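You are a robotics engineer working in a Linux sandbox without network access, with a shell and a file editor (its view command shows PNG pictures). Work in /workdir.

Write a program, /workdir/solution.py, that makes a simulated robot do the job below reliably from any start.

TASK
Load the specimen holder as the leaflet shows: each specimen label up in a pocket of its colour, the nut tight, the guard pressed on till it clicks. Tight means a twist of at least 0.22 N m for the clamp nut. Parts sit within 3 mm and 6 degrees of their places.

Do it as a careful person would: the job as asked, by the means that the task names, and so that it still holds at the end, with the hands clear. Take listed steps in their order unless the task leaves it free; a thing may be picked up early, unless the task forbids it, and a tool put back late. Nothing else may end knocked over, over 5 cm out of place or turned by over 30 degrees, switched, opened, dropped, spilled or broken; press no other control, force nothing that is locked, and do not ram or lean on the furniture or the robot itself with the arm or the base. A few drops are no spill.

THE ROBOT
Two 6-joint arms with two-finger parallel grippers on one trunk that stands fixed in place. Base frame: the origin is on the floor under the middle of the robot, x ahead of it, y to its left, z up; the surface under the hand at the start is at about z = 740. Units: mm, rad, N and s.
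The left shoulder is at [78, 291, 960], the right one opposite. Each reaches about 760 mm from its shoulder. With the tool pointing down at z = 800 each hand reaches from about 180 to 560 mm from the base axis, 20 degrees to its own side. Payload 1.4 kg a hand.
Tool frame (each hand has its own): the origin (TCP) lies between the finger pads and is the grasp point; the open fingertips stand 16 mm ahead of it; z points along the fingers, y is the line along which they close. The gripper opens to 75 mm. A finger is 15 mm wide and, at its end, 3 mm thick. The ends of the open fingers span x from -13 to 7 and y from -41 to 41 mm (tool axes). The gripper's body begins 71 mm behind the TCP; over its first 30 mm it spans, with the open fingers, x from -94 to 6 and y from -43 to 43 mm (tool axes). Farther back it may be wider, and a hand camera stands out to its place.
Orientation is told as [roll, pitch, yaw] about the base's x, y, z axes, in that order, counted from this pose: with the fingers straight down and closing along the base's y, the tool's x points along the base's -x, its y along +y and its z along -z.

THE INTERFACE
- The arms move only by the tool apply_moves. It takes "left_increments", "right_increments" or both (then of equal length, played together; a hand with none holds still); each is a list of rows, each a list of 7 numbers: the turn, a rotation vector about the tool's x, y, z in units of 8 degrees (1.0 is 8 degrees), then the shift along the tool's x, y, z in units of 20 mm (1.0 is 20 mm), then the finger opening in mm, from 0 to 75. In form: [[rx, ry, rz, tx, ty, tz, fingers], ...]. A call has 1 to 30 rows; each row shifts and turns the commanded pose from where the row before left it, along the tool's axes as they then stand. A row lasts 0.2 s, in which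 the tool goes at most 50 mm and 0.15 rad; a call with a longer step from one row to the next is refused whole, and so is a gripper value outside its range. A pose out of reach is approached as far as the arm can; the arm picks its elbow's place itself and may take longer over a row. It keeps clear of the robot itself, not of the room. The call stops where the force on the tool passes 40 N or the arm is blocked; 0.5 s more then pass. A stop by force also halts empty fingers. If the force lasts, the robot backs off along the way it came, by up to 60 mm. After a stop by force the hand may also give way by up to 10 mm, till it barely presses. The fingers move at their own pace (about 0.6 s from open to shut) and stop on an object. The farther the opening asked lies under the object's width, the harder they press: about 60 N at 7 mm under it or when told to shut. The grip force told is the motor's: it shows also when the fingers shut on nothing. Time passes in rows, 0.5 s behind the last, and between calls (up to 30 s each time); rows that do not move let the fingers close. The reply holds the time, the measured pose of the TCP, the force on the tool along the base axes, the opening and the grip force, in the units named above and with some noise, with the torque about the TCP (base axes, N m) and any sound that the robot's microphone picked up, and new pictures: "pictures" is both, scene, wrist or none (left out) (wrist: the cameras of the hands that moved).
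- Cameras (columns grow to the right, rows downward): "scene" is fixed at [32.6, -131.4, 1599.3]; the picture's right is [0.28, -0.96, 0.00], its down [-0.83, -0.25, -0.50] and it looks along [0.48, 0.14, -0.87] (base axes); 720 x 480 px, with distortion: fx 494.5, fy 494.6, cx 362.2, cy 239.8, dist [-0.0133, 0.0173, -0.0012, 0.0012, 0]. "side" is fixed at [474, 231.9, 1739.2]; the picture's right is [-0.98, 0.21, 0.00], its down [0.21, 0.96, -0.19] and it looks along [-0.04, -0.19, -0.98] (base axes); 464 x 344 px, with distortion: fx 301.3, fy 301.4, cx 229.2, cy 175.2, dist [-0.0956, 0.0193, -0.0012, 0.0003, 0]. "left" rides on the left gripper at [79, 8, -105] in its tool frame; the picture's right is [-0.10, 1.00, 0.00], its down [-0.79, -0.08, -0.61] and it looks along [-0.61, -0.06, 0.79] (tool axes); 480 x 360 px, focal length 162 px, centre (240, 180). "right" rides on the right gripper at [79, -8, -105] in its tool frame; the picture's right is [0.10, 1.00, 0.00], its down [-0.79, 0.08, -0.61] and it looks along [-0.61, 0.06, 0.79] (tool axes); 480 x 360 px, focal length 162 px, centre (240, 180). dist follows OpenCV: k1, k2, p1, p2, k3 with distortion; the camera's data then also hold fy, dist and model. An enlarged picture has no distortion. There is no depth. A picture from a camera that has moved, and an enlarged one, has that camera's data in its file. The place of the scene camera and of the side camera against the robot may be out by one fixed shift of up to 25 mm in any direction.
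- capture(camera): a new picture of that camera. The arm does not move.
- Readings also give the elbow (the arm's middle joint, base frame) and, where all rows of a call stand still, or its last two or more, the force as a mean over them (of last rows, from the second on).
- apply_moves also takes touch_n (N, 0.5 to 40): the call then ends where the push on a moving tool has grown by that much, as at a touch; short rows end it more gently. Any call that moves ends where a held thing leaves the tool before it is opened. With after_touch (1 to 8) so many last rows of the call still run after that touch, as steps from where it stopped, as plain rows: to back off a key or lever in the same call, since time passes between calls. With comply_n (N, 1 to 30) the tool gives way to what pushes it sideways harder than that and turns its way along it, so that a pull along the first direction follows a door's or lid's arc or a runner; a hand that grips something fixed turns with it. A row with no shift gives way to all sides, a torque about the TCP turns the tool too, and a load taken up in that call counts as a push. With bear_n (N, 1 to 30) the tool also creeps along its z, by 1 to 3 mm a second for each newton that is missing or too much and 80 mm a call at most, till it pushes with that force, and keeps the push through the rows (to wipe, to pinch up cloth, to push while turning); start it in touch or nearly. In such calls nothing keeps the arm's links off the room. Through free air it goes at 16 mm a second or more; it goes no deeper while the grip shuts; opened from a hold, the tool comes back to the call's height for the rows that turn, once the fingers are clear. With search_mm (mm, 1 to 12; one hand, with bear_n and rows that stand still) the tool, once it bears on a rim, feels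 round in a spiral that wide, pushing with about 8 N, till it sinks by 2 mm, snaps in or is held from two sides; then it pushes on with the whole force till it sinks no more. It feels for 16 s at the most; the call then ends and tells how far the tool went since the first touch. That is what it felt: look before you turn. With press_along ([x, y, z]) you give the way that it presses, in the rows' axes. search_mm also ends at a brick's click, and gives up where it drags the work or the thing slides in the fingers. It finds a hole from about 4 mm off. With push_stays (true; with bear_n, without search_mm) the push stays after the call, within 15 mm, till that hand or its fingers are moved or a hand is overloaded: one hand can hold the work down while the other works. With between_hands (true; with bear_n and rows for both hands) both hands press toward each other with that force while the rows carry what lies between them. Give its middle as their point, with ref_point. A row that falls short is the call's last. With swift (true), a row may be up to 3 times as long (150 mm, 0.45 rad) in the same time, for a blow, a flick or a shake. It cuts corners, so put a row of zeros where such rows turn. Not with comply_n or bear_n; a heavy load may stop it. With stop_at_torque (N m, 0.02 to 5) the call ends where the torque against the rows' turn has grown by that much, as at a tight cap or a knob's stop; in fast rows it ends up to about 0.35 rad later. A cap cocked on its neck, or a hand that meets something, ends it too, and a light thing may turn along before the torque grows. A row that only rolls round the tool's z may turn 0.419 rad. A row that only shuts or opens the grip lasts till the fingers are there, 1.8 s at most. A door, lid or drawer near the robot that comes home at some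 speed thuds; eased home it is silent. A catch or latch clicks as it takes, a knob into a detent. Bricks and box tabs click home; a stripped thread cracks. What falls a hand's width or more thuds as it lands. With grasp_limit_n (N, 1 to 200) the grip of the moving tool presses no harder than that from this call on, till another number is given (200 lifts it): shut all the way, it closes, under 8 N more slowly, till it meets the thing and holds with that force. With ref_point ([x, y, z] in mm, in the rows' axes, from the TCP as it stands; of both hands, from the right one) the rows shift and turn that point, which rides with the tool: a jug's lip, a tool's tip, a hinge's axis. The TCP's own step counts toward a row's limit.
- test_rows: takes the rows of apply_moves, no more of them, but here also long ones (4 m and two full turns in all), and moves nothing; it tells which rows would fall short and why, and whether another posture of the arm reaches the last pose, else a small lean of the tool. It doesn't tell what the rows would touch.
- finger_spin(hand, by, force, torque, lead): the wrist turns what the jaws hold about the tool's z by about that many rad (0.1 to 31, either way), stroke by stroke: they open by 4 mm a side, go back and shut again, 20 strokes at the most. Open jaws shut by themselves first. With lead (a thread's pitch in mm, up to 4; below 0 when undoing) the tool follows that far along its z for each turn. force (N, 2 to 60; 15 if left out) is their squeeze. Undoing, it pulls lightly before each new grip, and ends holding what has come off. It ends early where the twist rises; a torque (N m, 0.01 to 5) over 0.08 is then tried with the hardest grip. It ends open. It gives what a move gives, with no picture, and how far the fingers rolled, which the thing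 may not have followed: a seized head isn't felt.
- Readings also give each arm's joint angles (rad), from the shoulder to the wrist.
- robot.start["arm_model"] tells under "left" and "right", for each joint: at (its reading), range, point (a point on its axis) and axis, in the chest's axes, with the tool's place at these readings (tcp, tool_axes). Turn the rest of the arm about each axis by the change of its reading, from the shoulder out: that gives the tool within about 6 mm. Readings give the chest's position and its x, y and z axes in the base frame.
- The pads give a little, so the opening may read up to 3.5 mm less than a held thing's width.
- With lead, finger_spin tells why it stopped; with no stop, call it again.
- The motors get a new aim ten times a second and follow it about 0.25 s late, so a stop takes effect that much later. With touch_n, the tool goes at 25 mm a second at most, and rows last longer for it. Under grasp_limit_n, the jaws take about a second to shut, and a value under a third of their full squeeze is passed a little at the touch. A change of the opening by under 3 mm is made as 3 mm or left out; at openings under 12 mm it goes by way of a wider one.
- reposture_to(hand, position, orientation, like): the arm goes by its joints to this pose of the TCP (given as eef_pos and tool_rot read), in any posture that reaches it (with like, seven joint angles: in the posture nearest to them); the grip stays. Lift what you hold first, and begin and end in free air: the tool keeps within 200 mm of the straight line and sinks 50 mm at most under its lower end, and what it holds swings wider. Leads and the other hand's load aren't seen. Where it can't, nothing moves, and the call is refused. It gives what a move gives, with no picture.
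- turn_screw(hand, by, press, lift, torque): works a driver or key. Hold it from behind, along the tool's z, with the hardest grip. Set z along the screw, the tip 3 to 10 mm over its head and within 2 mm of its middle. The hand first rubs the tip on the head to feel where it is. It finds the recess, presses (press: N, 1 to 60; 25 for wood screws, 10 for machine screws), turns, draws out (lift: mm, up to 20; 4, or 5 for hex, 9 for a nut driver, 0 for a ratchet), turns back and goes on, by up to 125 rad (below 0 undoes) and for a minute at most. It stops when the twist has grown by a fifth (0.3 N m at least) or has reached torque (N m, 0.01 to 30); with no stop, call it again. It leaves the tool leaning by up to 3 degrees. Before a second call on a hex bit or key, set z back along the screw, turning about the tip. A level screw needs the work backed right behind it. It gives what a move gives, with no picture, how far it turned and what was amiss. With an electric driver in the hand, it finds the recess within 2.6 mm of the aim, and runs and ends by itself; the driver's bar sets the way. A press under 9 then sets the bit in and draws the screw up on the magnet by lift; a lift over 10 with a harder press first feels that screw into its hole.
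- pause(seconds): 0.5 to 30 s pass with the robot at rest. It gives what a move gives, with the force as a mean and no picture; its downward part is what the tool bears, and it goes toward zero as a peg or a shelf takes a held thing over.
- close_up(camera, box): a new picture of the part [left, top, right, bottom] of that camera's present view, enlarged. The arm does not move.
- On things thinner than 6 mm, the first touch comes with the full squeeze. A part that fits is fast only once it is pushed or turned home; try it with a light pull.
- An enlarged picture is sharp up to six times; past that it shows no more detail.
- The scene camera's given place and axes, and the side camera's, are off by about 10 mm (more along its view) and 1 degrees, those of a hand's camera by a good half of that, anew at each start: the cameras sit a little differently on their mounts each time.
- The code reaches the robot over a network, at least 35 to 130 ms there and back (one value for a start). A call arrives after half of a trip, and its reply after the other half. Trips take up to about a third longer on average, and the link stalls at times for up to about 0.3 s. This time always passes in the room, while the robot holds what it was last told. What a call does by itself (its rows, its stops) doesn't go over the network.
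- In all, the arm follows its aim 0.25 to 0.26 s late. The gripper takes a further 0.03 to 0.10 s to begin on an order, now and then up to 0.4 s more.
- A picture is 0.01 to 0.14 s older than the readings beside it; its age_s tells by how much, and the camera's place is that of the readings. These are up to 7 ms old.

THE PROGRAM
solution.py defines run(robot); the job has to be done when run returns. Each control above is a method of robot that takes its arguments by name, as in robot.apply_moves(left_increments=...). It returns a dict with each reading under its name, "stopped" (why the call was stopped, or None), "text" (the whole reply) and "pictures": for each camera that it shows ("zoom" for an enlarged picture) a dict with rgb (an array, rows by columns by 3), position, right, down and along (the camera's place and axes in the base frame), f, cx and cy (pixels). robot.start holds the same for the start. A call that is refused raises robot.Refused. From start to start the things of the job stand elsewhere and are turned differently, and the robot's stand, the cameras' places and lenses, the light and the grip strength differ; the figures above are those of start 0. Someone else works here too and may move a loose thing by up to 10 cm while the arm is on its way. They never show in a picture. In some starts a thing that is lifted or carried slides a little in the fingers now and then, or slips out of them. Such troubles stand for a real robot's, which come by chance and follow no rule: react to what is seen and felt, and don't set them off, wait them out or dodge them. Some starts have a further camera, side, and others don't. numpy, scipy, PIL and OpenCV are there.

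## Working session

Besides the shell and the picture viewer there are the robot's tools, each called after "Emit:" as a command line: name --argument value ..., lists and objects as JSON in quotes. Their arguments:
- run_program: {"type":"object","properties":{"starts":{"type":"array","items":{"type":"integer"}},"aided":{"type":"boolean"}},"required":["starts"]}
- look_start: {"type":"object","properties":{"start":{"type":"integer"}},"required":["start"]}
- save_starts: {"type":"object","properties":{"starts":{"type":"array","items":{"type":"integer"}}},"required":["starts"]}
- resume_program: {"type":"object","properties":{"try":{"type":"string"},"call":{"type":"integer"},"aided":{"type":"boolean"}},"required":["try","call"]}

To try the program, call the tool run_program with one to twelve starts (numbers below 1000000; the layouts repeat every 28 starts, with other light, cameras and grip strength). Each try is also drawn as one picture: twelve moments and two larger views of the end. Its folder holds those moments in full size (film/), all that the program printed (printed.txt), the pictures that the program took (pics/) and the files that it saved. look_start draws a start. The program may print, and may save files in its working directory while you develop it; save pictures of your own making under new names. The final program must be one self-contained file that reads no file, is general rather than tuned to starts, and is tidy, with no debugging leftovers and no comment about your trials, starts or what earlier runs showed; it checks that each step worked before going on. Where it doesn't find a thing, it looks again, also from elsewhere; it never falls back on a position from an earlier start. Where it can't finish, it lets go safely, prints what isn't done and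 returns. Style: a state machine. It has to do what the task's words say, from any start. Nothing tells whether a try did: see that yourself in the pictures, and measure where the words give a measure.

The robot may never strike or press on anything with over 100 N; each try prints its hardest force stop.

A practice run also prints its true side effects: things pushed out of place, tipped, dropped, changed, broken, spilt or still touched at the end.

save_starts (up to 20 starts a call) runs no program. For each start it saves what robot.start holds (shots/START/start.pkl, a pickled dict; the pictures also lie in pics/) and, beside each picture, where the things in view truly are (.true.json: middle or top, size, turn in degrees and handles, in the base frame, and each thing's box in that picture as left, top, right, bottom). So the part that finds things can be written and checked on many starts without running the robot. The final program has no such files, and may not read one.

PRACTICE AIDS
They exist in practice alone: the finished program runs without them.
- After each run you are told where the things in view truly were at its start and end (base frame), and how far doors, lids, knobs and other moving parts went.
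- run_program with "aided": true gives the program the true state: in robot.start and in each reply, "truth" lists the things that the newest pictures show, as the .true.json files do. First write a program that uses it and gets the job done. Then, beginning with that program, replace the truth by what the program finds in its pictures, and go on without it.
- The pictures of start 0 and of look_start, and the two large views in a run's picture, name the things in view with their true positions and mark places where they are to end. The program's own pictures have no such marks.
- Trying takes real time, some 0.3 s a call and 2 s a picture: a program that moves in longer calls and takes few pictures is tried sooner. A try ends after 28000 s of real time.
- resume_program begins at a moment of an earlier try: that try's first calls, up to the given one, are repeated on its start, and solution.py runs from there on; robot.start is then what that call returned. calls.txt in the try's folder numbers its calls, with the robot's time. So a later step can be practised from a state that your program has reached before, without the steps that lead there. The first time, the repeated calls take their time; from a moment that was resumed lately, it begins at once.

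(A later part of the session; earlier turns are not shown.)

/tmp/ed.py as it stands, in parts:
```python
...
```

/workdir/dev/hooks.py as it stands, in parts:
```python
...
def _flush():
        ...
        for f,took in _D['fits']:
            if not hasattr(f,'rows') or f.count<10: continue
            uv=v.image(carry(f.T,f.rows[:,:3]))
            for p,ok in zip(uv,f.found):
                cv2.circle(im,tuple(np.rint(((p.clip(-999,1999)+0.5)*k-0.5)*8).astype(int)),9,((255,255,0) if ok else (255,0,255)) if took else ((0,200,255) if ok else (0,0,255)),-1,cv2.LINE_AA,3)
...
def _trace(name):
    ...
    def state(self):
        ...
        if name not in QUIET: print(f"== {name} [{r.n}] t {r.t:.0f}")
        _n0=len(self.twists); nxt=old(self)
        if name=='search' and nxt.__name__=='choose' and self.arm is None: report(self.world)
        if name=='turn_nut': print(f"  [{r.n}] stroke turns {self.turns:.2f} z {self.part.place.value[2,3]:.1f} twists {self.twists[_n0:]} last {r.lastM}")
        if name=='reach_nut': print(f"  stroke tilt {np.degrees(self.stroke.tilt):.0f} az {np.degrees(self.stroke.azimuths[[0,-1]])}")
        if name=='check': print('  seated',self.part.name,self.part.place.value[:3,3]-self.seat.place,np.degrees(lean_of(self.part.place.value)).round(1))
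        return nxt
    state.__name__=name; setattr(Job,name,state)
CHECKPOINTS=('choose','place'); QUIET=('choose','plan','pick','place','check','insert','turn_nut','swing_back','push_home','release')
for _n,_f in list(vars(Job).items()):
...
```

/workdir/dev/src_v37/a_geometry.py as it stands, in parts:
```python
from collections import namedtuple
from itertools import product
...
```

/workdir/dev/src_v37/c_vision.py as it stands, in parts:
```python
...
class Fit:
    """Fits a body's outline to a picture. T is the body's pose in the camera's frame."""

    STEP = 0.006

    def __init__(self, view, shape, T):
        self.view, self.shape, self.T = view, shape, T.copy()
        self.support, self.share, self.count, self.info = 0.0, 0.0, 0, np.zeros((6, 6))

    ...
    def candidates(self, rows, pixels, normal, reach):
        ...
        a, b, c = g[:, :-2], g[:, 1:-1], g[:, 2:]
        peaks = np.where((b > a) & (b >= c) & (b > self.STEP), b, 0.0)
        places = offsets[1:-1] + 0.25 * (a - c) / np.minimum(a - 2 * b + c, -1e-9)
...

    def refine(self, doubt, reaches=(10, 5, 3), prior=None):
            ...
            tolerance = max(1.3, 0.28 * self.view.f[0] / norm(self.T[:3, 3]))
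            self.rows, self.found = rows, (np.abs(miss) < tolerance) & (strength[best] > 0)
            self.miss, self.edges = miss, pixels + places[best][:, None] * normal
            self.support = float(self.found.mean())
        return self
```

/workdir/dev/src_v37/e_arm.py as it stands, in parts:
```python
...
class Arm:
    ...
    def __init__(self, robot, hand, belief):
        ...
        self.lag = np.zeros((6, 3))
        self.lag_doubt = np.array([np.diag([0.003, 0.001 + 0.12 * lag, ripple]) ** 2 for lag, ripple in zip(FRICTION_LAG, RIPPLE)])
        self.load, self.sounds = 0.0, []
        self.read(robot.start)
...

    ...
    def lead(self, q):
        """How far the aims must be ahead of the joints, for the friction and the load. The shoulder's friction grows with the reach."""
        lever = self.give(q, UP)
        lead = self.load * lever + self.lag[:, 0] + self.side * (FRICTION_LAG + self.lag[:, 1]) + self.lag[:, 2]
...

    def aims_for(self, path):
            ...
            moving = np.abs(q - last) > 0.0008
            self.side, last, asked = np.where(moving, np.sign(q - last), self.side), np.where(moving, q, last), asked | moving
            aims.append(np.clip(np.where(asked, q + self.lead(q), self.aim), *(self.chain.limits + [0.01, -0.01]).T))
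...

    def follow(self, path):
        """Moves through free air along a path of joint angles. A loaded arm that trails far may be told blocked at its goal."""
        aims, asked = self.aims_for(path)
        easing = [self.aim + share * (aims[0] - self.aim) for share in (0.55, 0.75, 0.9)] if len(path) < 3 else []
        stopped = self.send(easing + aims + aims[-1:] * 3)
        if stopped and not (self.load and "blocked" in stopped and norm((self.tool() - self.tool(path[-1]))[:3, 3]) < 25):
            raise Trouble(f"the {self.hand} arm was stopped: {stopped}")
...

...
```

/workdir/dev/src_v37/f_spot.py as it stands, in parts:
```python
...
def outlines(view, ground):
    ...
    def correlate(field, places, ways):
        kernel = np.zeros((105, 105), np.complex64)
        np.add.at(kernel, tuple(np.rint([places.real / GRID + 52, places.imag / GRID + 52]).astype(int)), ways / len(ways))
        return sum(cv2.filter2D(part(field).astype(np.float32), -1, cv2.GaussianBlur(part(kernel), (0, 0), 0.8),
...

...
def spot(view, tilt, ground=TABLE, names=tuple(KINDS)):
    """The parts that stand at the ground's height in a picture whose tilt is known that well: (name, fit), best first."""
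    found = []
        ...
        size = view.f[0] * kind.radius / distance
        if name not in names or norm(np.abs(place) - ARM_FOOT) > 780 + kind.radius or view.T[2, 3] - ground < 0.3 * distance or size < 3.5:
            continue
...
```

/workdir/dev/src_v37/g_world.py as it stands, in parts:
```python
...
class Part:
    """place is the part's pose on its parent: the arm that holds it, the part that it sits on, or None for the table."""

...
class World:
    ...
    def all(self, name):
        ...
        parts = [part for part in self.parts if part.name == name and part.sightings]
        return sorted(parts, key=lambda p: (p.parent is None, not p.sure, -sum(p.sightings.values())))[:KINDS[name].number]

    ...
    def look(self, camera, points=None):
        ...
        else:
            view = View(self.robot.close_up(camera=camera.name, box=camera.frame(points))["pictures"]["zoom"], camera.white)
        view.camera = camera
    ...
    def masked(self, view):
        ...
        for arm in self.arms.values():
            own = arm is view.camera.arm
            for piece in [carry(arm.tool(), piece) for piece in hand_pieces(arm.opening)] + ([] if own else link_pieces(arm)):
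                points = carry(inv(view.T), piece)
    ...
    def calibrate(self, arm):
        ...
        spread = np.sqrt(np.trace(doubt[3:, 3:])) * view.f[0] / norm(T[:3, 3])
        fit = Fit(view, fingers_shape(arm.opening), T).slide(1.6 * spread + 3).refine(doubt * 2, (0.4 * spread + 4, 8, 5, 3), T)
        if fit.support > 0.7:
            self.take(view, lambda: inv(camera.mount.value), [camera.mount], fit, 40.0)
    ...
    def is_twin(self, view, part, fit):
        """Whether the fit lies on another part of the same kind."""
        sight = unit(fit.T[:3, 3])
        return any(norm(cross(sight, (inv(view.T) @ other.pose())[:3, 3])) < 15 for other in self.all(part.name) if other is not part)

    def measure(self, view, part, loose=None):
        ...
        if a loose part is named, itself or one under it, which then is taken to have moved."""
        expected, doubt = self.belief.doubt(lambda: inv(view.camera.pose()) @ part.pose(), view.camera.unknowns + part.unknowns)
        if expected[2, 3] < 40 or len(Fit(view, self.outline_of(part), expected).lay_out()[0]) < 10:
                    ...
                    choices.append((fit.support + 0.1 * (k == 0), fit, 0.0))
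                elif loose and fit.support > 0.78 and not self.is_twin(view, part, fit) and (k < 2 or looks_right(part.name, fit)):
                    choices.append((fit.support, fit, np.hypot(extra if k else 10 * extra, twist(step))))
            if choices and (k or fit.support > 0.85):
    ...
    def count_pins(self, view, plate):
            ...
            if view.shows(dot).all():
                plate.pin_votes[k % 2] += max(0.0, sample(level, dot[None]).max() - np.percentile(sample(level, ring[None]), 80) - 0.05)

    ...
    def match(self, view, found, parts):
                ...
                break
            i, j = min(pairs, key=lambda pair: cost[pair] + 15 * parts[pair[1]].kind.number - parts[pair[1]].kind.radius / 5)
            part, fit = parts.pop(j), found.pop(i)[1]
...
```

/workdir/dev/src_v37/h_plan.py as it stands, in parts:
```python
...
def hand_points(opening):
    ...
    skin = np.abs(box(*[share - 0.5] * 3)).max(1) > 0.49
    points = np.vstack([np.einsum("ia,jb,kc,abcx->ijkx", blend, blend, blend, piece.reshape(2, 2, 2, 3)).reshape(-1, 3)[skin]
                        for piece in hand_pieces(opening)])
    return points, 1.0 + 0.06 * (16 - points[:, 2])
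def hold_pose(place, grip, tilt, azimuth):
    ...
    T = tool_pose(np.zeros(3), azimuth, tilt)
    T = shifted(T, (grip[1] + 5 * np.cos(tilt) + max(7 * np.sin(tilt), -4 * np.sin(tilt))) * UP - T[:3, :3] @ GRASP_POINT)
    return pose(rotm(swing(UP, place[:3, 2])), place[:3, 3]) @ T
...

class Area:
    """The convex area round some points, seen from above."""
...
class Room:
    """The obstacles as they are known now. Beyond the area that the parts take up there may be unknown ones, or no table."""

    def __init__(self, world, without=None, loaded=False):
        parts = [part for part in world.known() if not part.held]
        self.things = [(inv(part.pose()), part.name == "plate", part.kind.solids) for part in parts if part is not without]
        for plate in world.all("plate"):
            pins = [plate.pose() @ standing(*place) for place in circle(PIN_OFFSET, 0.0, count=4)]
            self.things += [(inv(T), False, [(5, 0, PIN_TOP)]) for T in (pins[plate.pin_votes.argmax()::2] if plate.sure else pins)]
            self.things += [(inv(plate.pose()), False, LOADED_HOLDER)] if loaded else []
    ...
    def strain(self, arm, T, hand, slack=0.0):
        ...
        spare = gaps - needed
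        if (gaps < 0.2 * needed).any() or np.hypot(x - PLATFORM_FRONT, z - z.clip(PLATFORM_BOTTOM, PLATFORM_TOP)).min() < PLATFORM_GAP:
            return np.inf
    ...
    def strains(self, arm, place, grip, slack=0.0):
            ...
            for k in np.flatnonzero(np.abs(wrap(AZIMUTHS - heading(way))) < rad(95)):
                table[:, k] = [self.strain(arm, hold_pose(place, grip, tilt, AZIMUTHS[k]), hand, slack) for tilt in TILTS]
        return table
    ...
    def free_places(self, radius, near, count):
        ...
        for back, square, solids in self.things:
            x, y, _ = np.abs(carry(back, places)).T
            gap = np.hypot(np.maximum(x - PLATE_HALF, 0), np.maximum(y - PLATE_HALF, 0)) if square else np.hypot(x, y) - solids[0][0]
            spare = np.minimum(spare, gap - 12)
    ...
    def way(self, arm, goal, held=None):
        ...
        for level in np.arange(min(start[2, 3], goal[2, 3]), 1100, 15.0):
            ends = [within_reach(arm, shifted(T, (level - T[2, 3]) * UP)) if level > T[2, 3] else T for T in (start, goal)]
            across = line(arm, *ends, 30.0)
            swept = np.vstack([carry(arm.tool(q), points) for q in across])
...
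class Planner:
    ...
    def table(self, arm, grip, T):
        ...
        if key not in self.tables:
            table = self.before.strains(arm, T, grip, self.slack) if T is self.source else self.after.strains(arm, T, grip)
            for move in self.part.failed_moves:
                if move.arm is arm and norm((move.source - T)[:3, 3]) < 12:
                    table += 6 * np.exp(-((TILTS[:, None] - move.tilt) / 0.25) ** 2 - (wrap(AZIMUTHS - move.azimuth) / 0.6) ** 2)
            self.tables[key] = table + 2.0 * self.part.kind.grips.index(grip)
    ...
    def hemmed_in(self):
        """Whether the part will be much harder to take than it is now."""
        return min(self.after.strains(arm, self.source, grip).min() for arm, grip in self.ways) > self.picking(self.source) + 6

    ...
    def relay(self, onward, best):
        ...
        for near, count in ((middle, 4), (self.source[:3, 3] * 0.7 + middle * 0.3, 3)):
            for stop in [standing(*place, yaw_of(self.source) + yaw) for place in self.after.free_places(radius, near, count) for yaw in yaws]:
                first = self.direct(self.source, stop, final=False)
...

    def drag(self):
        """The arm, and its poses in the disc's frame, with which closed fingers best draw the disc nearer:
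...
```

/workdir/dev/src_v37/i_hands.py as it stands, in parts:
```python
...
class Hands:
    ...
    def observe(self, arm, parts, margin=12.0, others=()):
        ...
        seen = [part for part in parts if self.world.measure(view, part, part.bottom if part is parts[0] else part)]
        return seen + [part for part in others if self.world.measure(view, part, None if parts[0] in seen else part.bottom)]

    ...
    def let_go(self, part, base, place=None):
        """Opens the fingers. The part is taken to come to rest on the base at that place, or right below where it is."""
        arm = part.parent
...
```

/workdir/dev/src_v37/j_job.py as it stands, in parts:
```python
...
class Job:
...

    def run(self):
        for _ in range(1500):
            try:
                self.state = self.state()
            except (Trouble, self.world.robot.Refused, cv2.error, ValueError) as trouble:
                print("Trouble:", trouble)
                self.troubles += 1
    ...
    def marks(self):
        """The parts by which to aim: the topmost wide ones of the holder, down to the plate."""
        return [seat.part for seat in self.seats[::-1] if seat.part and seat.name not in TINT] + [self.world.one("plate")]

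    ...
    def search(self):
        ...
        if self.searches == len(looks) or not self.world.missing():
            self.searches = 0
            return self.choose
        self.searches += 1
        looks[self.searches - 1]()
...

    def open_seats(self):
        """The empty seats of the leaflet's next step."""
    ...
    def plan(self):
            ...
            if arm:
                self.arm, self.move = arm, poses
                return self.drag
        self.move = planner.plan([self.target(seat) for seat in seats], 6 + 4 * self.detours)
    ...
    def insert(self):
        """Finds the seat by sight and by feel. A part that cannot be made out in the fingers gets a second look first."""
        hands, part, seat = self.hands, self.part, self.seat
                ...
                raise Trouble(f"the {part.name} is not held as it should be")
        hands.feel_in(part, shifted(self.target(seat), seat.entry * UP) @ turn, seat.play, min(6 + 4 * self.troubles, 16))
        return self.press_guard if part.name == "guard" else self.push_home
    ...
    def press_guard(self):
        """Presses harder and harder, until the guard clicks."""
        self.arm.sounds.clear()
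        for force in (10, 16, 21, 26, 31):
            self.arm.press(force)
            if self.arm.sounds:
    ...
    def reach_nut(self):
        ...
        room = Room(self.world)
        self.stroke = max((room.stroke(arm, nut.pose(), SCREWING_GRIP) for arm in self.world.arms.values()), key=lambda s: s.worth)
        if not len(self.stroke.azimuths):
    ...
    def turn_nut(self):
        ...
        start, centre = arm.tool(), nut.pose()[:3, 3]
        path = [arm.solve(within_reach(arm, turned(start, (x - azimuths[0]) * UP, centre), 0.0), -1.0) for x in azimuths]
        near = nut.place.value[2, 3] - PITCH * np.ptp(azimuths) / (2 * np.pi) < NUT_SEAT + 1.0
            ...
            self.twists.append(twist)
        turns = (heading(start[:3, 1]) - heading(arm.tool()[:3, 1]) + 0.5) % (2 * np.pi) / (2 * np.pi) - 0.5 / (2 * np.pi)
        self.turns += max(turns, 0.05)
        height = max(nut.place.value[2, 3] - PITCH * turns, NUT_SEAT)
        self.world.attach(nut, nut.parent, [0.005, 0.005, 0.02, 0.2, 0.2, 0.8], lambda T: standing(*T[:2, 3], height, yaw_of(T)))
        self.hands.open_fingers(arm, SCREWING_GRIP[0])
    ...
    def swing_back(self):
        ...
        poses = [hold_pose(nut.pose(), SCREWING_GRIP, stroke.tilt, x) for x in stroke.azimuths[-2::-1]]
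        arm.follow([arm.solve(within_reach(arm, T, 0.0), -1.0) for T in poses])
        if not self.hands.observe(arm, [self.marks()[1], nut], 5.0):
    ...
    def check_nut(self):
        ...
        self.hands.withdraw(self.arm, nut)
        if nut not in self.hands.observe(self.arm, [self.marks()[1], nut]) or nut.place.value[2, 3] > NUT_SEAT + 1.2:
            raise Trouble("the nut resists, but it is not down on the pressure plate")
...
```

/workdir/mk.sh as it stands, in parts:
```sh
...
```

```bash
cd /workdir && python - <<'EOF'
exec(open('/tmp/ed.py').read())
sub('a','from collections import namedtuple','''"""Loads the specimen holder: disc, six specimens, pressure plate, clamp nut and thread guard, in the leaflet's order.

The parts are found by fitting their outlines to the pictures. One Kalman filter holds their poses together with the
errors of the arms and the cameras, so that every look also improves the aim. A part is brought over its seat by sight
and goes in by feel. The state machine that does the job is the class Job, at the end of the file.
"""

from collections import namedtuple''')
sub('c','''            self.rows, self.found = rows, (np.abs(miss) < tolerance) & (strength[best] > 0)
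            self.miss, self.edges = miss, pixels + places[best][:, None] * normal
            self.support = float(self.found.mean())
''','''            self.support = float(np.mean((np.abs(miss) < tolerance) & (strength[best] > 0)))
''')
sub('c','self.support, self.share, self.count, self.info = 0.0, 0.0, 0, np.zeros((6, 6))','self.support, self.share, self.count, self.info, self.pull = 0.0, 0.0, 0, np.zeros((6, 6)), np.zeros(6)')
sub('c','''    """Fits a body's outline to a picture. T is the body's pose in the camera's frame."""

    STEP = 0.006
''','''    """Fits a body's outline to a picture. T is the body's pose in the camera's frame; share of the outline is in view,
    with count samples, and support is the part of those that lie on an edge."""

    FAINTEST_EDGE = 0.006
''')
sub('c','self.STEP','self.FAINTEST_EDGE')
sub('e','np.array([np.diag([0.003, 0.001 + 0.12 * lag, ripple]) ** 2 for lag, ripple in zip(FRICTION_LAG, RIPPLE)])','np.array([np.diag([0.003, 0.001 + 0.12 * lag, ripple]) ** 2\n                                   for lag, ripple in zip(FRICTION_LAG, RIPPLE)])')
sub('e',"for the friction and the load. The shoulder's","for the friction and the load.\n        The shoulder's")
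sub('e','            self.side, last, asked = np.where(moving, np.sign(q - last), self.side), np.where(moving, q, last), asked | moving','            self.side = np.where(moving, np.sign(q - last), self.side)\n            last, asked = np.where(moving, q, last), asked | moving')
sub('e','path of joint angles. A loaded arm that trails far may be told blocked at its goal.','path of joint angles.\n        A loaded arm that trails far may be told that it is blocked when it is all but there.')
sub('e','''        if stopped and not (self.load and "blocked" in stopped and norm((self.tool() - self.tool(path[-1]))[:3, 3]) < 25):''','''        there = norm((self.tool() - self.tool(path[-1]))[:3, 3]) < 25
        if stopped and not (self.load and there and "blocked" in stopped):''')
sub('f','''        np.add.at(kernel, tuple(np.rint([places.real / GRID + 52, places.imag / GRID + 52]).astype(int)), ways / len(ways))''','''        cells = np.rint([places.real / GRID, places.imag / GRID]).astype(int) + 52
        np.add.at(kernel, tuple(cells), ways / len(ways))''')
sub('f','''"""The parts that stand at the ground's height in a picture whose tilt is known that well: (name, fit), best first."""''','''"""Names and fits of the parts that stand at the ground's height; tilt is the doubt about the camera's tilt."""''')
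sub('f','''        if name not in names or norm(np.abs(place) - ARM_FOOT) > 780 + kind.radius or view.T[2, 3] - ground < 0.3 * distance or size < 3.5:''','''        too_far = norm(np.abs(place) - ARM_FOOT) > 780 + kind.radius
        if name not in names or too_far or view.T[2, 3] - ground < 0.3 * distance or size < 3.5:''')
sub('g','''"""place is the part's pose on its parent: the arm that holds it, the part that it sits on, or None for the table."""''','''"""place is its pose on its parent: the arm that holds it, the part that it sits on, or None for the table."""''')
sub('g','''        return sorted(parts, key=lambda p: (p.parent is None, not p.sure, -sum(p.sightings.values())))[:KINDS[name].number]''','''        parts.sort(key=lambda part: (part.parent is None, not part.sure, -sum(part.sightings.values())))
        return parts[:KINDS[name].number]''')
sub('g','''            view = View(self.robot.close_up(camera=camera.name, box=camera.frame(points))["pictures"]["zoom"], camera.white)''','''            reply = self.robot.close_up(camera=camera.name, box=camera.frame(points))
            view = View(reply["pictures"]["zoom"], camera.white)''')
sub('g','''            own = arm is view.camera.arm
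            for piece in [carry(arm.tool(), piece) for piece in hand_pieces(arm.opening)] + ([] if own else link_pieces(arm)):''','''            links = [] if arm is view.camera.arm else link_pieces(arm)
            for piece in [carry(arm.tool(), piece) for piece in hand_pieces(arm.opening)] + links:''')
sub('g','''.slide(1.6 * spread + 3).refine(doubt * 2,''','''.slide(1.6 * spread + 3)
        fit.refine(doubt * 2,''')
sub('g','''        sight = unit(fit.T[:3, 3])
        return any(norm(cross(sight, (inv(view.T) @ other.pose())[:3, 3])) < 15 for other in self.all(part.name) if other is not part)''','''        twins = [inv(view.T) @ other.pose() for other in self.all(part.name) if other is not part]
        return any(norm(cross(unit(fit.T[:3, 3]), T[:3, 3])) < 15 for T in twins)''')
sub('g','''        expected, doubt = self.belief.doubt(lambda: inv(view.camera.pose()) @ part.pose(), view.camera.unknowns + part.unknowns)''','''        camera = view.camera
        expected, doubt = self.belief.doubt(lambda: inv(camera.pose()) @ part.pose(), camera.unknowns + part.unknowns)''')
sub('g','''                elif loose and fit.support > 0.78 and not self.is_twin(view, part, fit) and (k < 2 or looks_right(part.name, fit)):
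                    choices.append(''','''                elif loose and fit.support > 0.78 and not self.is_twin(view, part, fit):
                    if k < 2 or looks_right(part.name, fit):
                        choices.append(''')
sub('g','''                plate.pin_votes[k % 2] += max(0.0, sample(level, dot[None]).max() - np.percentile(sample(level, ring[None]), 80) - 0.05)''','''                contrast = sample(level, dot[None]).max() - np.percentile(sample(level, ring[None]), 80)
                plate.pin_votes[k % 2] += max(0.0, contrast - 0.05)''')
sub('g','''            i, j = min(pairs, key=lambda pair: cost[pair] + 15 * parts[pair[1]].kind.number - parts[pair[1]].kind.radius / 5)''','''            ambiguity = [15 * part.kind.number - part.kind.radius / 5 for part in parts]
            i, j = min(pairs, key=lambda pair: cost[pair] + ambiguity[pair[1]])''')
sub('h','''    points = np.vstack([np.einsum("ia,jb,kc,abcx->ijkx", blend, blend, blend, piece.reshape(2, 2, 2, 3)).reshape(-1, 3)[skin]
                        for piece in hand_pieces(opening)])''','''    weights = np.kron(np.kron(blend, blend), blend)[skin]
    points = np.vstack([weights @ piece for piece in hand_pieces(opening)])''')
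sub('h','''    T = shifted(T, (grip[1] + 5 * np.cos(tilt) + max(7 * np.sin(tilt), -4 * np.sin(tilt))) * UP - T[:3, :3] @ GRASP_POINT)''','''    height = grip[1] + 5 * np.cos(tilt) + max(7 * np.sin(tilt), -4 * np.sin(tilt))
    T = shifted(T, height * UP - T[:3, :3] @ GRASP_POINT)''')
sub('h','''"""The obstacles as they are known now. Beyond the area that the parts take up there may be unknown ones, or no table."""''','''"""The known obstacles. Beyond the area that the parts take up there may be unknown ones, or no table."""''')
sub('h','''        self.things = [(inv(part.pose()), part.name == "plate", part.kind.solids) for part in parts if part is not without]''','''        self.things = [(inv(part.pose()), part.name == "plate", part.kind.solids)
                       for part in parts if part is not without]''')
sub('h','''            self.things += [(inv(T), False, [(5, 0, PIN_TOP)]) for T in (pins[plate.pin_votes.argmax()::2] if plate.sure else pins)]''','''            pins = pins[plate.pin_votes.argmax()::2] if plate.sure else pins
            self.things += [(inv(T), False, [(5, 0, PIN_TOP)]) for T in pins]''')
sub('h','''        if (gaps < 0.2 * needed).any() or np.hypot(x - PLATFORM_FRONT, z - z.clip(PLATFORM_BOTTOM, PLATFORM_TOP)).min() < PLATFORM_GAP:''','''        to_platform = np.hypot(x - PLATFORM_FRONT, z - z.clip(PLATFORM_BOTTOM, PLATFORM_TOP)).min()
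        if (gaps < 0.2 * needed).any() or to_platform < PLATFORM_GAP:''')
sub('h','''                table[:, k] = [self.strain(arm, hold_pose(place, grip, tilt, AZIMUTHS[k]), hand, slack) for tilt in TILTS]''','''                poses = [hold_pose(place, grip, tilt, AZIMUTHS[k]) for tilt in TILTS]
                table[:, k] = [self.strain(arm, T, hand, slack) for T in poses]''')
sub('h','''            x, y, _ = np.abs(carry(back, places)).T
            gap = np.hypot(np.maximum(x - PLATE_HALF, 0), np.maximum(y - PLATE_HALF, 0)) if square else np.hypot(x, y) - solids[0][0]''','''            offsets, size = np.abs(carry(back, places))[:, :2], solids[0][0]
            gap = norm((offsets - size).clip(0), axis=1) if square else norm(offsets, axis=1) - size''')
sub('h','''            ends = [within_reach(arm, shifted(T, (level - T[2, 3]) * UP)) if level > T[2, 3] else T for T in (start, goal)]''','''            ends = [within_reach(arm, shifted(T, (level - T[2, 3]) * UP)) if level > T[2, 3] else T
                    for T in (start, goal)]''')
sub('h','''            table = self.before.strains(arm, T, grip, self.slack) if T is self.source else self.after.strains(arm, T, grip)''','''            room, slack = (self.before, self.slack) if T is self.source else (self.after, 0.0)
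            table = room.strains(arm, T, grip, slack)''')
sub('h','''                    table += 6 * np.exp(-((TILTS[:, None] - move.tilt) / 0.25) ** 2 - (wrap(AZIMUTHS - move.azimuth) / 0.6) ** 2)''','''                    apart = np.hypot((TILTS[:, None] - move.tilt) / 0.25, wrap(AZIMUTHS - move.azimuth) / 0.6)
                    table += 6 * np.exp(-apart ** 2)''')
sub('h','''        return min(self.after.strains(arm, self.source, grip).min() for arm, grip in self.ways) > self.picking(self.source) + 6''','''        later = min(self.after.strains(arm, self.source, grip).min() for arm, grip in self.ways)
        return later > self.picking(self.source) + 6''')
sub('h','''            for stop in [standing(*place, yaw_of(self.source) + yaw) for place in self.after.free_places(radius, near, count) for yaw in yaws]:''','''            for place, yaw in product(self.after.free_places(radius, near, count), yaws):
                stop = standing(*place, yaw_of(self.source) + yaw)''')
s=open(_f('h')).read(); i=s.index('    def drag(self):')
s=s[:i]+'''    def drags(self, arm, first, inward, rolls, slack):
        """The ways to draw the disc inward from a first place of the fingertips: each one's worth, and its poses."""
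        hand, rim = hand_points(0.0), self.source[:3, 3] + circle(DISC_RADIUS, 5.5)
        for angle, roll in product(rad([0, -20, 20, -40, 40]), rad(rolls)):
            way, poses, worst = rotm(angle * UP) @ inward, [], 0.0
            for length in np.arange(0, 101, 10.0):
                tip = first + length * way
                bearing = heading(tip - arm.chain.points[0])
                choices = [hold_pose(standing(*tip), (0, 8), tilt, bearing) @ standing(0, 0, 0, roll)
                           for tilt in TILTS[-16:]]
                strains = [self.after.strain(arm, T, hand, slack) for T in choices]
                if not np.isfinite(strains).any() or length and self.after.gaps(rim + length * way).min() < 5:
                    break
                poses, worst = poses + [inv(self.source) @ choices[np.argmin(strains)]], max(worst, min(strains))
                if length:
                    yield length * np.cos(angle) / (5 + worst), poses

    def drag(self):
        """The arm, and its poses in the disc's frame, with which closed fingers best draw the disc nearer:
        by a pocket or, at the very end of the reach, by the top of its rim. No poses if there is no way."""
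        centre = self.source[:3, 3]
        arm = min(self.arms, key=lambda arm: norm((arm.chain.points[0] - centre)[:2]))
        inward = unit((arm.chain.points[0] - centre) * [1, 1, 0])
        pocket = max((carry(self.source, [*place, 0]) for _, place in POCKETS), key=lambda place: place @ inward)
        drags = (list(self.drags(arm, pocket + 8 * inward, inward, [0, -25, 25, -50, 50], 0.0))
                 or list(self.drags(arm, centre + 66 * inward + 3 * UP, inward, [-50, 50, -80, 80], 4.0)))
        return arm, max(drags, key=lambda drag: drag[0], default=(0.0, []))[1]


'''
open(_f('h'),'w').write(s)
sub('j','''            if arm:
                self.arm, self.move = arm, poses''','''            if poses:
                self.arm, self.move = arm, poses''')
sub('i','''        return seen + [part for part in others if self.world.measure(view, part, None if parts[0] in seen else part.bottom)]''','''        found = parts[0] in seen
        return seen + [part for part in others if self.world.measure(view, part, None if found else part.bottom)]''')
sub('i','"""Opens the fingers. The part is taken to come to rest on the base at that place, or right below where it is."""','"""Opens the fingers. The part comes to rest on the base at that place, or on the table right below."""')
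sub('j','''        return [seat.part for seat in self.seats[::-1] if seat.part and seat.name not in TINT] + [self.world.one("plate")]''','''        stack = [seat.part for seat in self.seats[::-1] if seat.part and seat.name not in TINT]
        return stack + [self.world.one("plate")]''')
sub('j','"""Finds the seat by sight and by feel. A part that cannot be made out in the fingers gets a second look first."""','"""Finds the seat by sight and by feel. A part that cannot be made out in the fingers gets a second look."""')
sub('j','''        hands.feel_in(part, shifted(self.target(seat), seat.entry * UP) @ turn, seat.play, min(6 + 4 * self.troubles, 16))''','''        self.arm.sounds.clear()
        mouth = shifted(self.target(seat), seat.entry * UP) @ turn
        hands.feel_in(part, mouth, seat.play, taps=min(6 + 4 * self.troubles, 16))''')
sub('j','''        self.arm.sounds.clear()
        for force in''','''        for force in''')
sub('j','''        self.stroke = max((room.stroke(arm, nut.pose(), SCREWING_GRIP) for arm in self.world.arms.values()), key=lambda s: s.worth)''','''        strokes = [room.stroke(arm, nut.pose(), SCREWING_GRIP) for arm in self.world.arms.values()]
        self.stroke = max(strokes, key=lambda stroke: stroke.worth)''')
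sub('j','''        path = [arm.solve(within_reach(arm, turned(start, (x - azimuths[0]) * UP, centre), 0.0), -1.0) for x in azimuths]''','''        path = joints_for(arm, [turned(start, (azimuth - azimuths[0]) * UP, centre) for azimuth in azimuths])''')
sub('j','''        arm.follow([arm.solve(within_reach(arm, T, 0.0), -1.0) for T in poses])''','''        arm.follow(joints_for(arm, poses))''')
sub('h','''class Area:''','''def joints_for(arm, poses):
    return [arm.solve(within_reach(arm, T, 0.0), -1.0) for T in poses]


class Area:''')
sub('j','''        turns = (heading(start[:3, 1]) - heading(arm.tool()[:3, 1]) + 0.5) % (2 * np.pi) / (2 * np.pi) - 0.5 / (2 * np.pi)''','''        turns = ((heading(start[:3, 1]) - heading(arm.tool()[:3, 1]) + 0.5) % (2 * np.pi) - 0.5) / (2 * np.pi)''')
sub('j','''        self.world.attach(nut, nut.parent, [0.005, 0.005, 0.02, 0.2, 0.2, 0.8], lambda T: standing(*T[:2, 3], height, yaw_of(T)))''','''        sigmas = [0.005, 0.005, 0.02, 0.2, 0.2, 0.8]
        self.world.attach(nut, nut.parent, sigmas, lambda T: standing(*T[:2, 3], height, yaw_of(T)))''')
# logic: stock-taking, tolerant nut check, any failure leads to recover
sub('j','''        if nut not in self.hands.observe(self.arm, [self.marks()[1], nut]) or nut.place.value[2, 3] > NUT_SEAT + 1.2:''','''        seen = nut in self.hands.observe(self.arm, [self.marks()[1], nut])
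        if not seen or nut.place.value[2, 3] > NUT_SEAT + min(1.2 + 0.6 * self.troubles, 3.0):''')
sub('j','''            self.searches = 0
            return self.choose
        self.searches += 1''','''            self.searches = 0
            return self.take_stock
        self.searches += 1''')
sub('j','''    def open_seats(self):''','''    def take_stock(self):
        """A seated part that was lost from sight stays ticked off only if it has been found on its seat again."""
        for seat in self.seats:
            part = seat.part
            if part and part.parent is None:
                if part.sightings and self.world.one("plate") and norm((self.target(seat) - part.pose())[:3, 3]) < 10:
                    self.world.attach(part, self.world.one(seat.base), SLID)
                else:
                    seat.part = None
        return self.choose

    def open_seats(self):''')
sub('j','''    def run(self):
        for _ in range(1500):
            try:
                self.state = self.state()
            except (Trouble, self.world.robot.Refused, cv2.error, ValueError) as trouble:''','''    def run(self):
        """Steps through the states. Whatever goes wrong in one, the hand has to be made safe and the job looked over."""
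        for _ in range(1500):
            try:
                self.state = self.state()
            except Exception as trouble:''')
s=open('dev/hooks.py').read()
s=s.replace("""            if not hasattr(f,'rows') or f.count<10: continue
            uv=v.image(carry(f.T,f.rows[:,:3]))
            for p,ok in zip(uv,f.found):""","""            if f.count<10: continue
            rows,uv,normal=f.lay_out(); sh=v.shows(uv); rows,uv,normal=rows[sh],uv[sh],normal[sh]
            if len(rows)<2: continue
            pl,st=f.candidates(rows,uv,normal,3)
            for p,ok in zip(uv,((np.abs(pl)<1.5)&(st>0)).any(1)):""")
s=s.replace("if name=='search' and nxt.__name__=='choose' and","if name=='search' and nxt.__name__=='take_stock' and")
s=s.replace("        _n0=len(self.twists); nxt=old(self)\n","        _n0=len(self.twists)\n        try: nxt=old(self)\n        except Trouble: raise\n        except Exception: print('EXC',_tb.format_exc()[-900:].replace('\\n','\\n  ')); raise\n")
s=s.replace("QUIET=('choose',","QUIET=('take_stock','choose',")
open('dev/hooks.py','w').write(s)
EOF
./mk.sh; awk 'length>120{print FILENAME":"FNR": "$0}' src/*.py; python /tmp/d1.py | sed -n 7,10p; cat dev/watch.py; cat dev/replay.py | head -40
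```

```text
src/j_job.py:36:         """Steps through the states. Whatever goes wrong in one, the hand has to be made safe and the job looked over."""
(792, 133) 48 pick inf drag 11 [(np.float64(58.0), array([738., 170., 763.])), (np.float64(48.0), array([695., 147., 764.])), (np.float64(35.0), array([652., 124., 765.]))]
(792, 133) 63 pick inf drag 11 [(np.float64(52.0), array([731., 159., 763.])), (np.float64(45.0), array([688., 137., 764.])), (np.float64(40.0), array([644., 114., 765.]))]
(792, 133) 78 pick inf drag 11 [(np.float64(52.0), array([727., 147., 763.])), (np.float64(48.0), array([683., 125., 764.])), (np.float64(40.0), array([640., 102., 765.]))]
(826, 39) 48 pick inf drag 0 []
import time
import threading as _th, ctypes as _ct
class Watchdog(BaseException):
    pass
def _watchdog(limit):
    main=_th.current_thread().ident
    t=_th.Timer(limit,lambda: _ct.pythonapi.PyThreadState_SetAsyncExc(_ct.c_ulong(main),_ct.py_object(Watchdog))); t.daemon=True; t.start()
    return t
# python dev/replay.py RUN [solution]: replays a recorded try through solution.py; overlays go to /tmp/rp
import pickle,sys,os,cv2,shutil
class Replay:
    class Refused(Exception): pass
    def __init__(s,run):
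        s.log=pickle.load(open(f'/workdir/runs/{run}/rec.pkl','rb')); s.i=0; s.start=s.open(s.log[0][2])
    def open(s,r): return dict(r,pictures={n:dict(p,rgb=cv2.imdecode(p['rgb'],1)) for n,p in r['pictures'].items()})
    def __getattr__(s,name):
        def call(**k):
            s.i+=1
            if s.i>=len(s.log) or s.log[s.i][0]!=name: raise SystemExit(f'replay diverged at call {s.i}: {name}')
            return s.open(s.log[s.i][2])
        return call
if __name__=='__main__':
    shutil.rmtree('/tmp/rp',ignore_errors=True); os.makedirs('/tmp/rp'); os.chdir('/tmp/rp'); g={}
    f=sys.argv[2] if len(sys.argv)>2 else '/workdir/solution.py'
    exec(compile(open(f).read(),f,'exec'),g); g['run'](Replay(sys.argv[1]))
```

```bash
cd /workdir && python - <<'EOF'
exec(open('/tmp/ed.py').read())
sub('j','''"""Steps through the states. Whatever goes wrong in one, the hand has to be made safe and the job looked over."""''','''"""Steps through the states. Whatever goes wrong in one, the hand is made safe and the job looked over."""''')
cut('j','''        for seat in self.seats:
            part = seat.part
            if part and part.parent is None:''','''        return self.choose

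    def open_seats''','''        for seat in self.seats:
            part, base = seat.part, self.world.one(seat.base)
            if part and part.parent is None:
                if base and part.sightings and norm((self.target(seat) - part.pose())[:3, 3] * [1, 1, 0.5]) < 9:
                    self.world.attach(part, base, SLID)
                else:
                    seat.part, self.turns = None, 0.0
''')
EOF
./mk.sh; (python dev/replay.py 037_start57; diff <(grep -v "^==" /tmp/rp/log.txt) <(grep -v "^==" runs/037_start57/log.txt) | head -10)
```

```text
The holder is loaded.
calls 361 t 718 cpu 69
27c27
<   [33] pressed (): off [ 0.6 -0.3  0.4] lean 0.1 F [ 0.8  0.  -1.1]
---
>   [33] pressed (): off [ 0.6 -0.3  0.4] lean 0.2 F [ 0.8  0.  -1.1]
37c37
<   [47] disc: sup 0.98 n 253 chi 1 moved [ 0.1 -1.1  0.2]
---
>   [47] disc: sup 0.97 n 253 chi 1 moved [ 0.1 -1.1  0.2]
218c218
<   [337] guard: sup 1.00 n 50 chi 1 moved [-0.2  0.2 -0.1]
```

```bash
cd /workdir && cat > mkfinal.sh <<'EOF'
#!/bin/bash
cd /workdir; cat src/*.py > solution.py; python -m py_compile solution.py
EOF
chmod +x mkfinal.sh; ./mkfinal.sh; tail -5 solution.py; md5sum solution.py; cp solution.py dev/final_v1.py
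```

```text
        return None


def run(robot):
    Job(robot).run()
d47887d9a1288b26001329f9b3f150af  solution.py
```

Emit:
run_program --starts '[20,21,22,23]'

```text
start 20: the program ran to its end; ended at 740 s after 364 calls; force stops 0; side effects: none; picture: runs/038_start20/film.png
truly, at the start (base frame, mm): loading plate middle [488.0, -75.0, 753.0], turned -147.0 degrees; holder disc middle [678.0, 66.0, 774.0], turned -114.0 degrees; black specimen middle [329.0, 42.0, 752.0], turned 137.0 degrees; green specimen middle [216.0, -121.0, 752.0], turned 97.0 degrees; red specimen middle [385.0, 66.0, 752.0], turned 176.0 degrees; black specimen middle [285.0, -13.0, 752.0], turned 79.0 degrees; green specimen middle [415.0, -282.0, 752.0], turned -153.0 degrees; red specimen middle [350.0, -225.0, 752.0], turned 112.0 degrees; pressure plate middle [519.0, 194.0, 749.0], turned 17.0 degrees; clamp nut middle [330.0, -121.0, 747.0], turned 30.0 degrees; thread guard middle [259.0, -192.0, 750.0], turned -14.0 degrees; black plug middle [170.0, -274.0, 747.0], turned 45.0 degrees; blue plug middle [186.0, -332.0, 747.0], turned 45.0 degrees; rectifier middle [276.0, -467.0, 791.0], turned -135.0 degrees
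truly, at the end (base frame, mm): loading plate middle [488.0, -75.0, 753.0], turned -147.0 degrees; holder disc middle [488.0, -76.0, 791.0], turned -147.0 degrees; black specimen middle [530.0, -49.0, 772.0], turned 118.0 degrees; green specimen middle [491.0, -126.0, 772.0], turned -1.0 degrees; red specimen middle [532.0, -98.0, 772.0], turned 129.0 degrees; black specimen middle [446.0, -103.0, 772.0], turned 61.0 degrees; green specimen middle [486.0, -26.0, 772.0], turned -110.0 degrees; red specimen middle [443.0, -53.0, 772.0], turned 54.0 degrees; pressure plate middle [488.0, -75.0, 793.0], turned -39.0 degrees; clamp nut middle [488.0, -76.0, 810.0], turned -7.0 degrees; thread guard middle [488.0, -76.0, 829.0], turned -42.0 degrees; blue plug middle [186.0, -332.0, 747.0], turned 45.0 degrees; black plug middle [170.0, -274.0, 747.0], turned 45.0 degrees; rectifier middle [276.0, -467.0, 791.0], turned -135.0 degrees; hull cell middle [117.0, -598.0, 811.0], turned -135.0 degrees
Trouble: the disc is not where it was
The holder is loaded.

start 21: the program ran to its end; ended at 1158 s after 567 calls; force stops 0; side effects: none; picture: runs/038_start21/film.png
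truly, at the start (base frame, mm): loading plate middle [637.0, 5.0, 753.0], turned -30.0 degrees; holder disc middle [802.0, 199.0, 774.0], turned 122.0 degrees; black specimen middle [512.0, -142.0, 752.0], turned -138.0 degrees; green specimen middle [446.0, -59.0, 752.0], turned -175.0 degrees; red specimen middle [448.0, -214.0, 752.0], turned 10.0 degrees; black specimen middle [303.0, 21.0, 752.0], turned 25.0 degrees; green specimen middle [421.0, 34.0, 752.0], turned 124.0 degrees; red specimen middle [400.0, -129.0, 752.0], turned 1.0 degrees; pressure plate middle [672.0, 352.0, 749.0], turned -149.0 degrees; clamp nut middle [597.0, 191.0, 747.0], turned -169.0 degrees; thread guard middle [431.0, 178.0, 750.0], turned 19.0 degrees; black plug middle [241.0, -203.0, 747.0], turned 45.0 degrees; red plug middle [182.0, -115.0, 747.0], turned 45.0 degrees; blue plug middle [257.0, -261.0, 747.0], turned 45.0 degrees; rectifier middle [346.0, -396.0, 791.0], turned -135.0 degrees
truly, at the end (base frame, mm): loading plate middle [637.0, 5.0, 753.0], turned -30.0 degrees; holder disc middle [637.0, 5.0, 791.0], turned 150.0 degrees; black specimen middle [680.0, -19.0, 772.0], turned -59.0 degrees; green specimen middle [681.0, 30.0, 772.0], turned -167.0 degrees; red specimen middle [637.0, -44.0, 772.0], turned 109.0 degrees; black specimen middle [594.0, 31.0, 772.0], turned 104.0 degrees; green specimen middle [593.0, -20.0, 772.0], turned 104.0 degrees; red specimen middle [637.0, 55.0, 772.0], turned 20.0 degrees; pressure plate middle [637.0, 6.0, 793.0], turned 161.0 degrees; clamp nut middle [637.0, 5.0, 810.0], turned 139.0 degrees; thread guard middle [637.0, 5.0, 829.0], turned -2.0 degrees; rectifier middle [346.0, -396.0, 791.0], turned -135.0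 degrees; blue plug middle [257.0, -261.0, 747.0], turned 45.0 degrees; black plug middle [241.0, -203.0, 747.0], turned 45.0 degrees; red plug middle [182.0, -115.0, 747.0], turned 45.0 degrees; hull cell middle [187.0, -527.0, 811.0], turned -135.0 degrees
Trouble: the disc does not go in
Trouble: the guard does not go in
The holder is loaded.

start 22: the program ran to its end; ended at 922 s after 445 calls; force stops 0; side effects: none; picture: runs/038_start22/film.png
truly, at the start (base frame, mm): loading plate middle [542.0, 37.0, 753.0], turned -78.0 degrees; holder disc middle [501.0, 364.0, 774.0], turned -95.0 degrees; black specimen middle [485.0, -144.0, 752.0], turned -95.0 degrees; green specimen middle [323.0, 47.0, 752.0], turned 70.0 degrees; red specimen middle [479.0, -201.0, 752.0], turned -175.0 degrees; black specimen middle [425.0, -199.0, 752.0], turned -1.0 degrees; green specimen middle [332.0, -167.0, 752.0], turned 128.0 degrees; red specimen middle [326.0, -106.0, 752.0], turned 139.0 degrees; pressure plate middle [357.0, 206.0, 749.0], turned 0.0 degrees; clamp nut middle [412.0, -118.0, 747.0], turned -10.0 degrees; thread guard middle [387.0, 77.0, 750.0], turned -85.0 degrees; yellow plug middle [362.0, -423.0, 747.0], turned 90.0 degrees; red plug middle [310.0, -303.0, 747.0], turned 90.0 degrees; black plug middle [414.0, -323.0, 747.0], turned 90.0 degrees; blue plug middle [466.0, -353.0, 747.0], turned 90.0 degrees; hull cell middle [605.0, -590.0, 811.0], turned -90.0 degrees
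truly, at the end (base frame, mm): loading plate middle [542.0, 37.0, 753.0], turned -78.0 degrees; holder disc middle [542.0, 37.0, 791.0], turned -78.0 degrees; black specimen middle [551.0, -12.0, 772.0], turned -37.0 degrees; green specimen middle [495.0, 52.0, 772.0], turned 92.0 degrees; red specimen middle [504.0, 3.0, 772.0], turned -64.0 degrees; black specimen middle [531.0, 85.0, 772.0], turned 39.0 degrees; green specimen middle [589.0, 21.0, 772.0], turned -131.0 degrees; red specimen middle [579.0, 70.0, 772.0], turned 140.0 degrees; pressure plate middle [542.0, 36.0, 793.0], turned -66.0 degrees; clamp nut middle [542.0, 37.0, 810.0], turned -20.0 degrees; thread guard middle [542.0, 37.0, 829.0], turned -84.0 degrees; red plug middle [310.0, -303.0, 747.0], turned 90.0 degrees; black plug middle [414.0, -323.0, 747.0], turned 90.0 degrees; yellow plug middle [362.0, -423.0, 747.0], turned 90.0 degrees; blue plug middle [466.0, -353.0, 747.0], turned 90.0 degrees; rectifier middle [625.0, -385.0, 791.0], turned -90.0 degrees
Trouble: the disc is not where it was
Trouble: the disc does not go home
The holder is loaded.

start 23: the program ran to its end; ended at 919 s after 467 calls; force stops 0; side effects: none; picture: runs/038_start23/film.png
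truly, at the start (base frame, mm): loading plate middle [582.0, 24.0, 753.0], turned -42.0 degrees; holder disc middle [768.0, 158.0, 774.0], turned -29.0 degrees; black specimen middle [556.0, -139.0, 752.0], turned 77.0 degrees; green specimen middle [386.0, -106.0, 752.0], turned 61.0 degrees; red specimen middle [449.0, -180.0, 752.0], turned 9.0 degrees; black specimen middle [396.0, -277.0, 752.0], turned -6.0 degrees; green specimen middle [322.0, -1.0, 752.0], turned -143.0 degrees; red specimen middle [352.0, 99.0, 752.0], turned -66.0 degrees; pressure plate middle [579.0, 260.0, 749.0], turned 140.0 degrees; clamp nut middle [269.0, -100.0, 747.0], turned 20.0 degrees; thread guard middle [496.0, -234.0, 750.0], turned -173.0 degrees; black plug middle [206.0, -238.0, 747.0], turned 45.0 degrees; red plug middle [146.0, -151.0, 747.0], turned 45.0 degrees; blue plug middle [221.0, -296.0, 747.0], turned 45.0 degrees; rectifier middle [311.0, -431.0, 791.0], turned -135.0 degrees
truly, at the end (base frame, mm): loading plate middle [582.0, 24.0, 753.0], turned -42.0 degrees; holder disc middle [582.0, 24.0, 791.0], turned -43.0 degrees; black specimen middle [619.0, -10.0, 772.0], turned 104.0 degrees; green specimen middle [534.0, 9.0, 772.0], turned 87.0 degrees; red specimen middle [571.0, -25.0, 772.0], turned 55.0 degrees; black specimen middle [546.0, 58.0, 772.0], turned -39.0 degrees; green specimen middle [630.0, 39.0, 772.0], turned -37.0 degrees; red specimen middle [594.0, 73.0, 772.0], turned -139.0 degrees; pressure plate middle [582.0, 24.0, 793.0], turned 96.0 degrees; clamp nut middle [582.0, 24.0, 810.0], turned 61.0 degrees; thread guard middle [582.0, 24.0, 829.0], turned -96.0 degrees; blue plug middle [221.0, -296.0, 747.0], turned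 45.0 degrees; rectifier middle [311.0, -431.0, 791.0], turned -135.0 degrees; black plug middle [206.0, -238.0, 747.0], turned 45.0 degrees; red plug middle [146.0, -151.0, 747.0], turned 45.0 degrees; hull cell middle [152.0, -562.0, 811.0], turned -135.0 degrees
The holder is loaded.
```

```bash
cd /workdir && python - <<'EOF'
import pickle,numpy as np,glob,re
np.set_printoptions(precision=0,suppress=True,linewidth=200)
for f in sorted(glob.glob('runs/*/log.txt')):
    txt=open(f).read()
    for m in re.finditer(r'\[(\d+)\] stopped: stopped in row (\d+) \((\w+) hand\): the held thing left',txt):
        n,row,hand=int(m[1]),int(m[2]),m[3]
        try: log=pickle.load(open(f.replace('log.txt','rec.pkl'),'rb'))
        except Exception as e: print(f,e); continue
        if n>=len(log): continue
        pick=re.findall(r'PICK (.*?) grip',txt[:m.start()])[-1]
        a,b=log[n-1][2],log[n][2]
        if hand+'_eef_pos' not in a: continue
        nxt=re.findall(r'PICK (.*?) grip',txt[m.end():])[:1]
        print(f[5:-8],pick,'row',row,'of',len(log[n][1][hand+'_increments']),'dt %.1f'%(b['t']-a['t']),'moved',np.array(b[hand+'_eef_pos'])-a[hand+'_eef_pos'],'open',b[hand+'_opening'],b.get('heard'),'next',nxt)
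EOF
```

```text
024_start2 nut [299.1  14.2] left row 8 of 19 dt 2.7 moved [ 4. -1. 79.] open 0.0 None next ['nut [332.8  14.2] left']
026_start3 disc [717.8 113.3] left row 9 of 19 dt 2.5 moved [ 18. -13. 100.] open 0.0 None next ['disc [720.2 107.4] left']
030_start3 pressure plate [324.   42.3] right row 15 of 26 dt 4.3 moved [146. -61. 116.] open 0.0 None next ['pressure plate [423.5   8.5] right']
034_start10 pressure plate [325.6 -80.1] right row 6 of 24 dt 2.4 moved [ 7.  3. 79.] open 0.0 None next ['pressure plate [340.9 -72.4] right']
035_start11 nut [478.6  93.8] right row 7 of 19 dt 2.8 moved [ 4.  2. 96.] open 0.0 None next ['nut [474.6  84.9] right']
037_start203 pressure plate [561.5 212.8] left row 7 of 25 dt 2.8 moved [ 8. -2. 88.] open 0.0 None next ['pressure plate [563.5 211.6] left']
```

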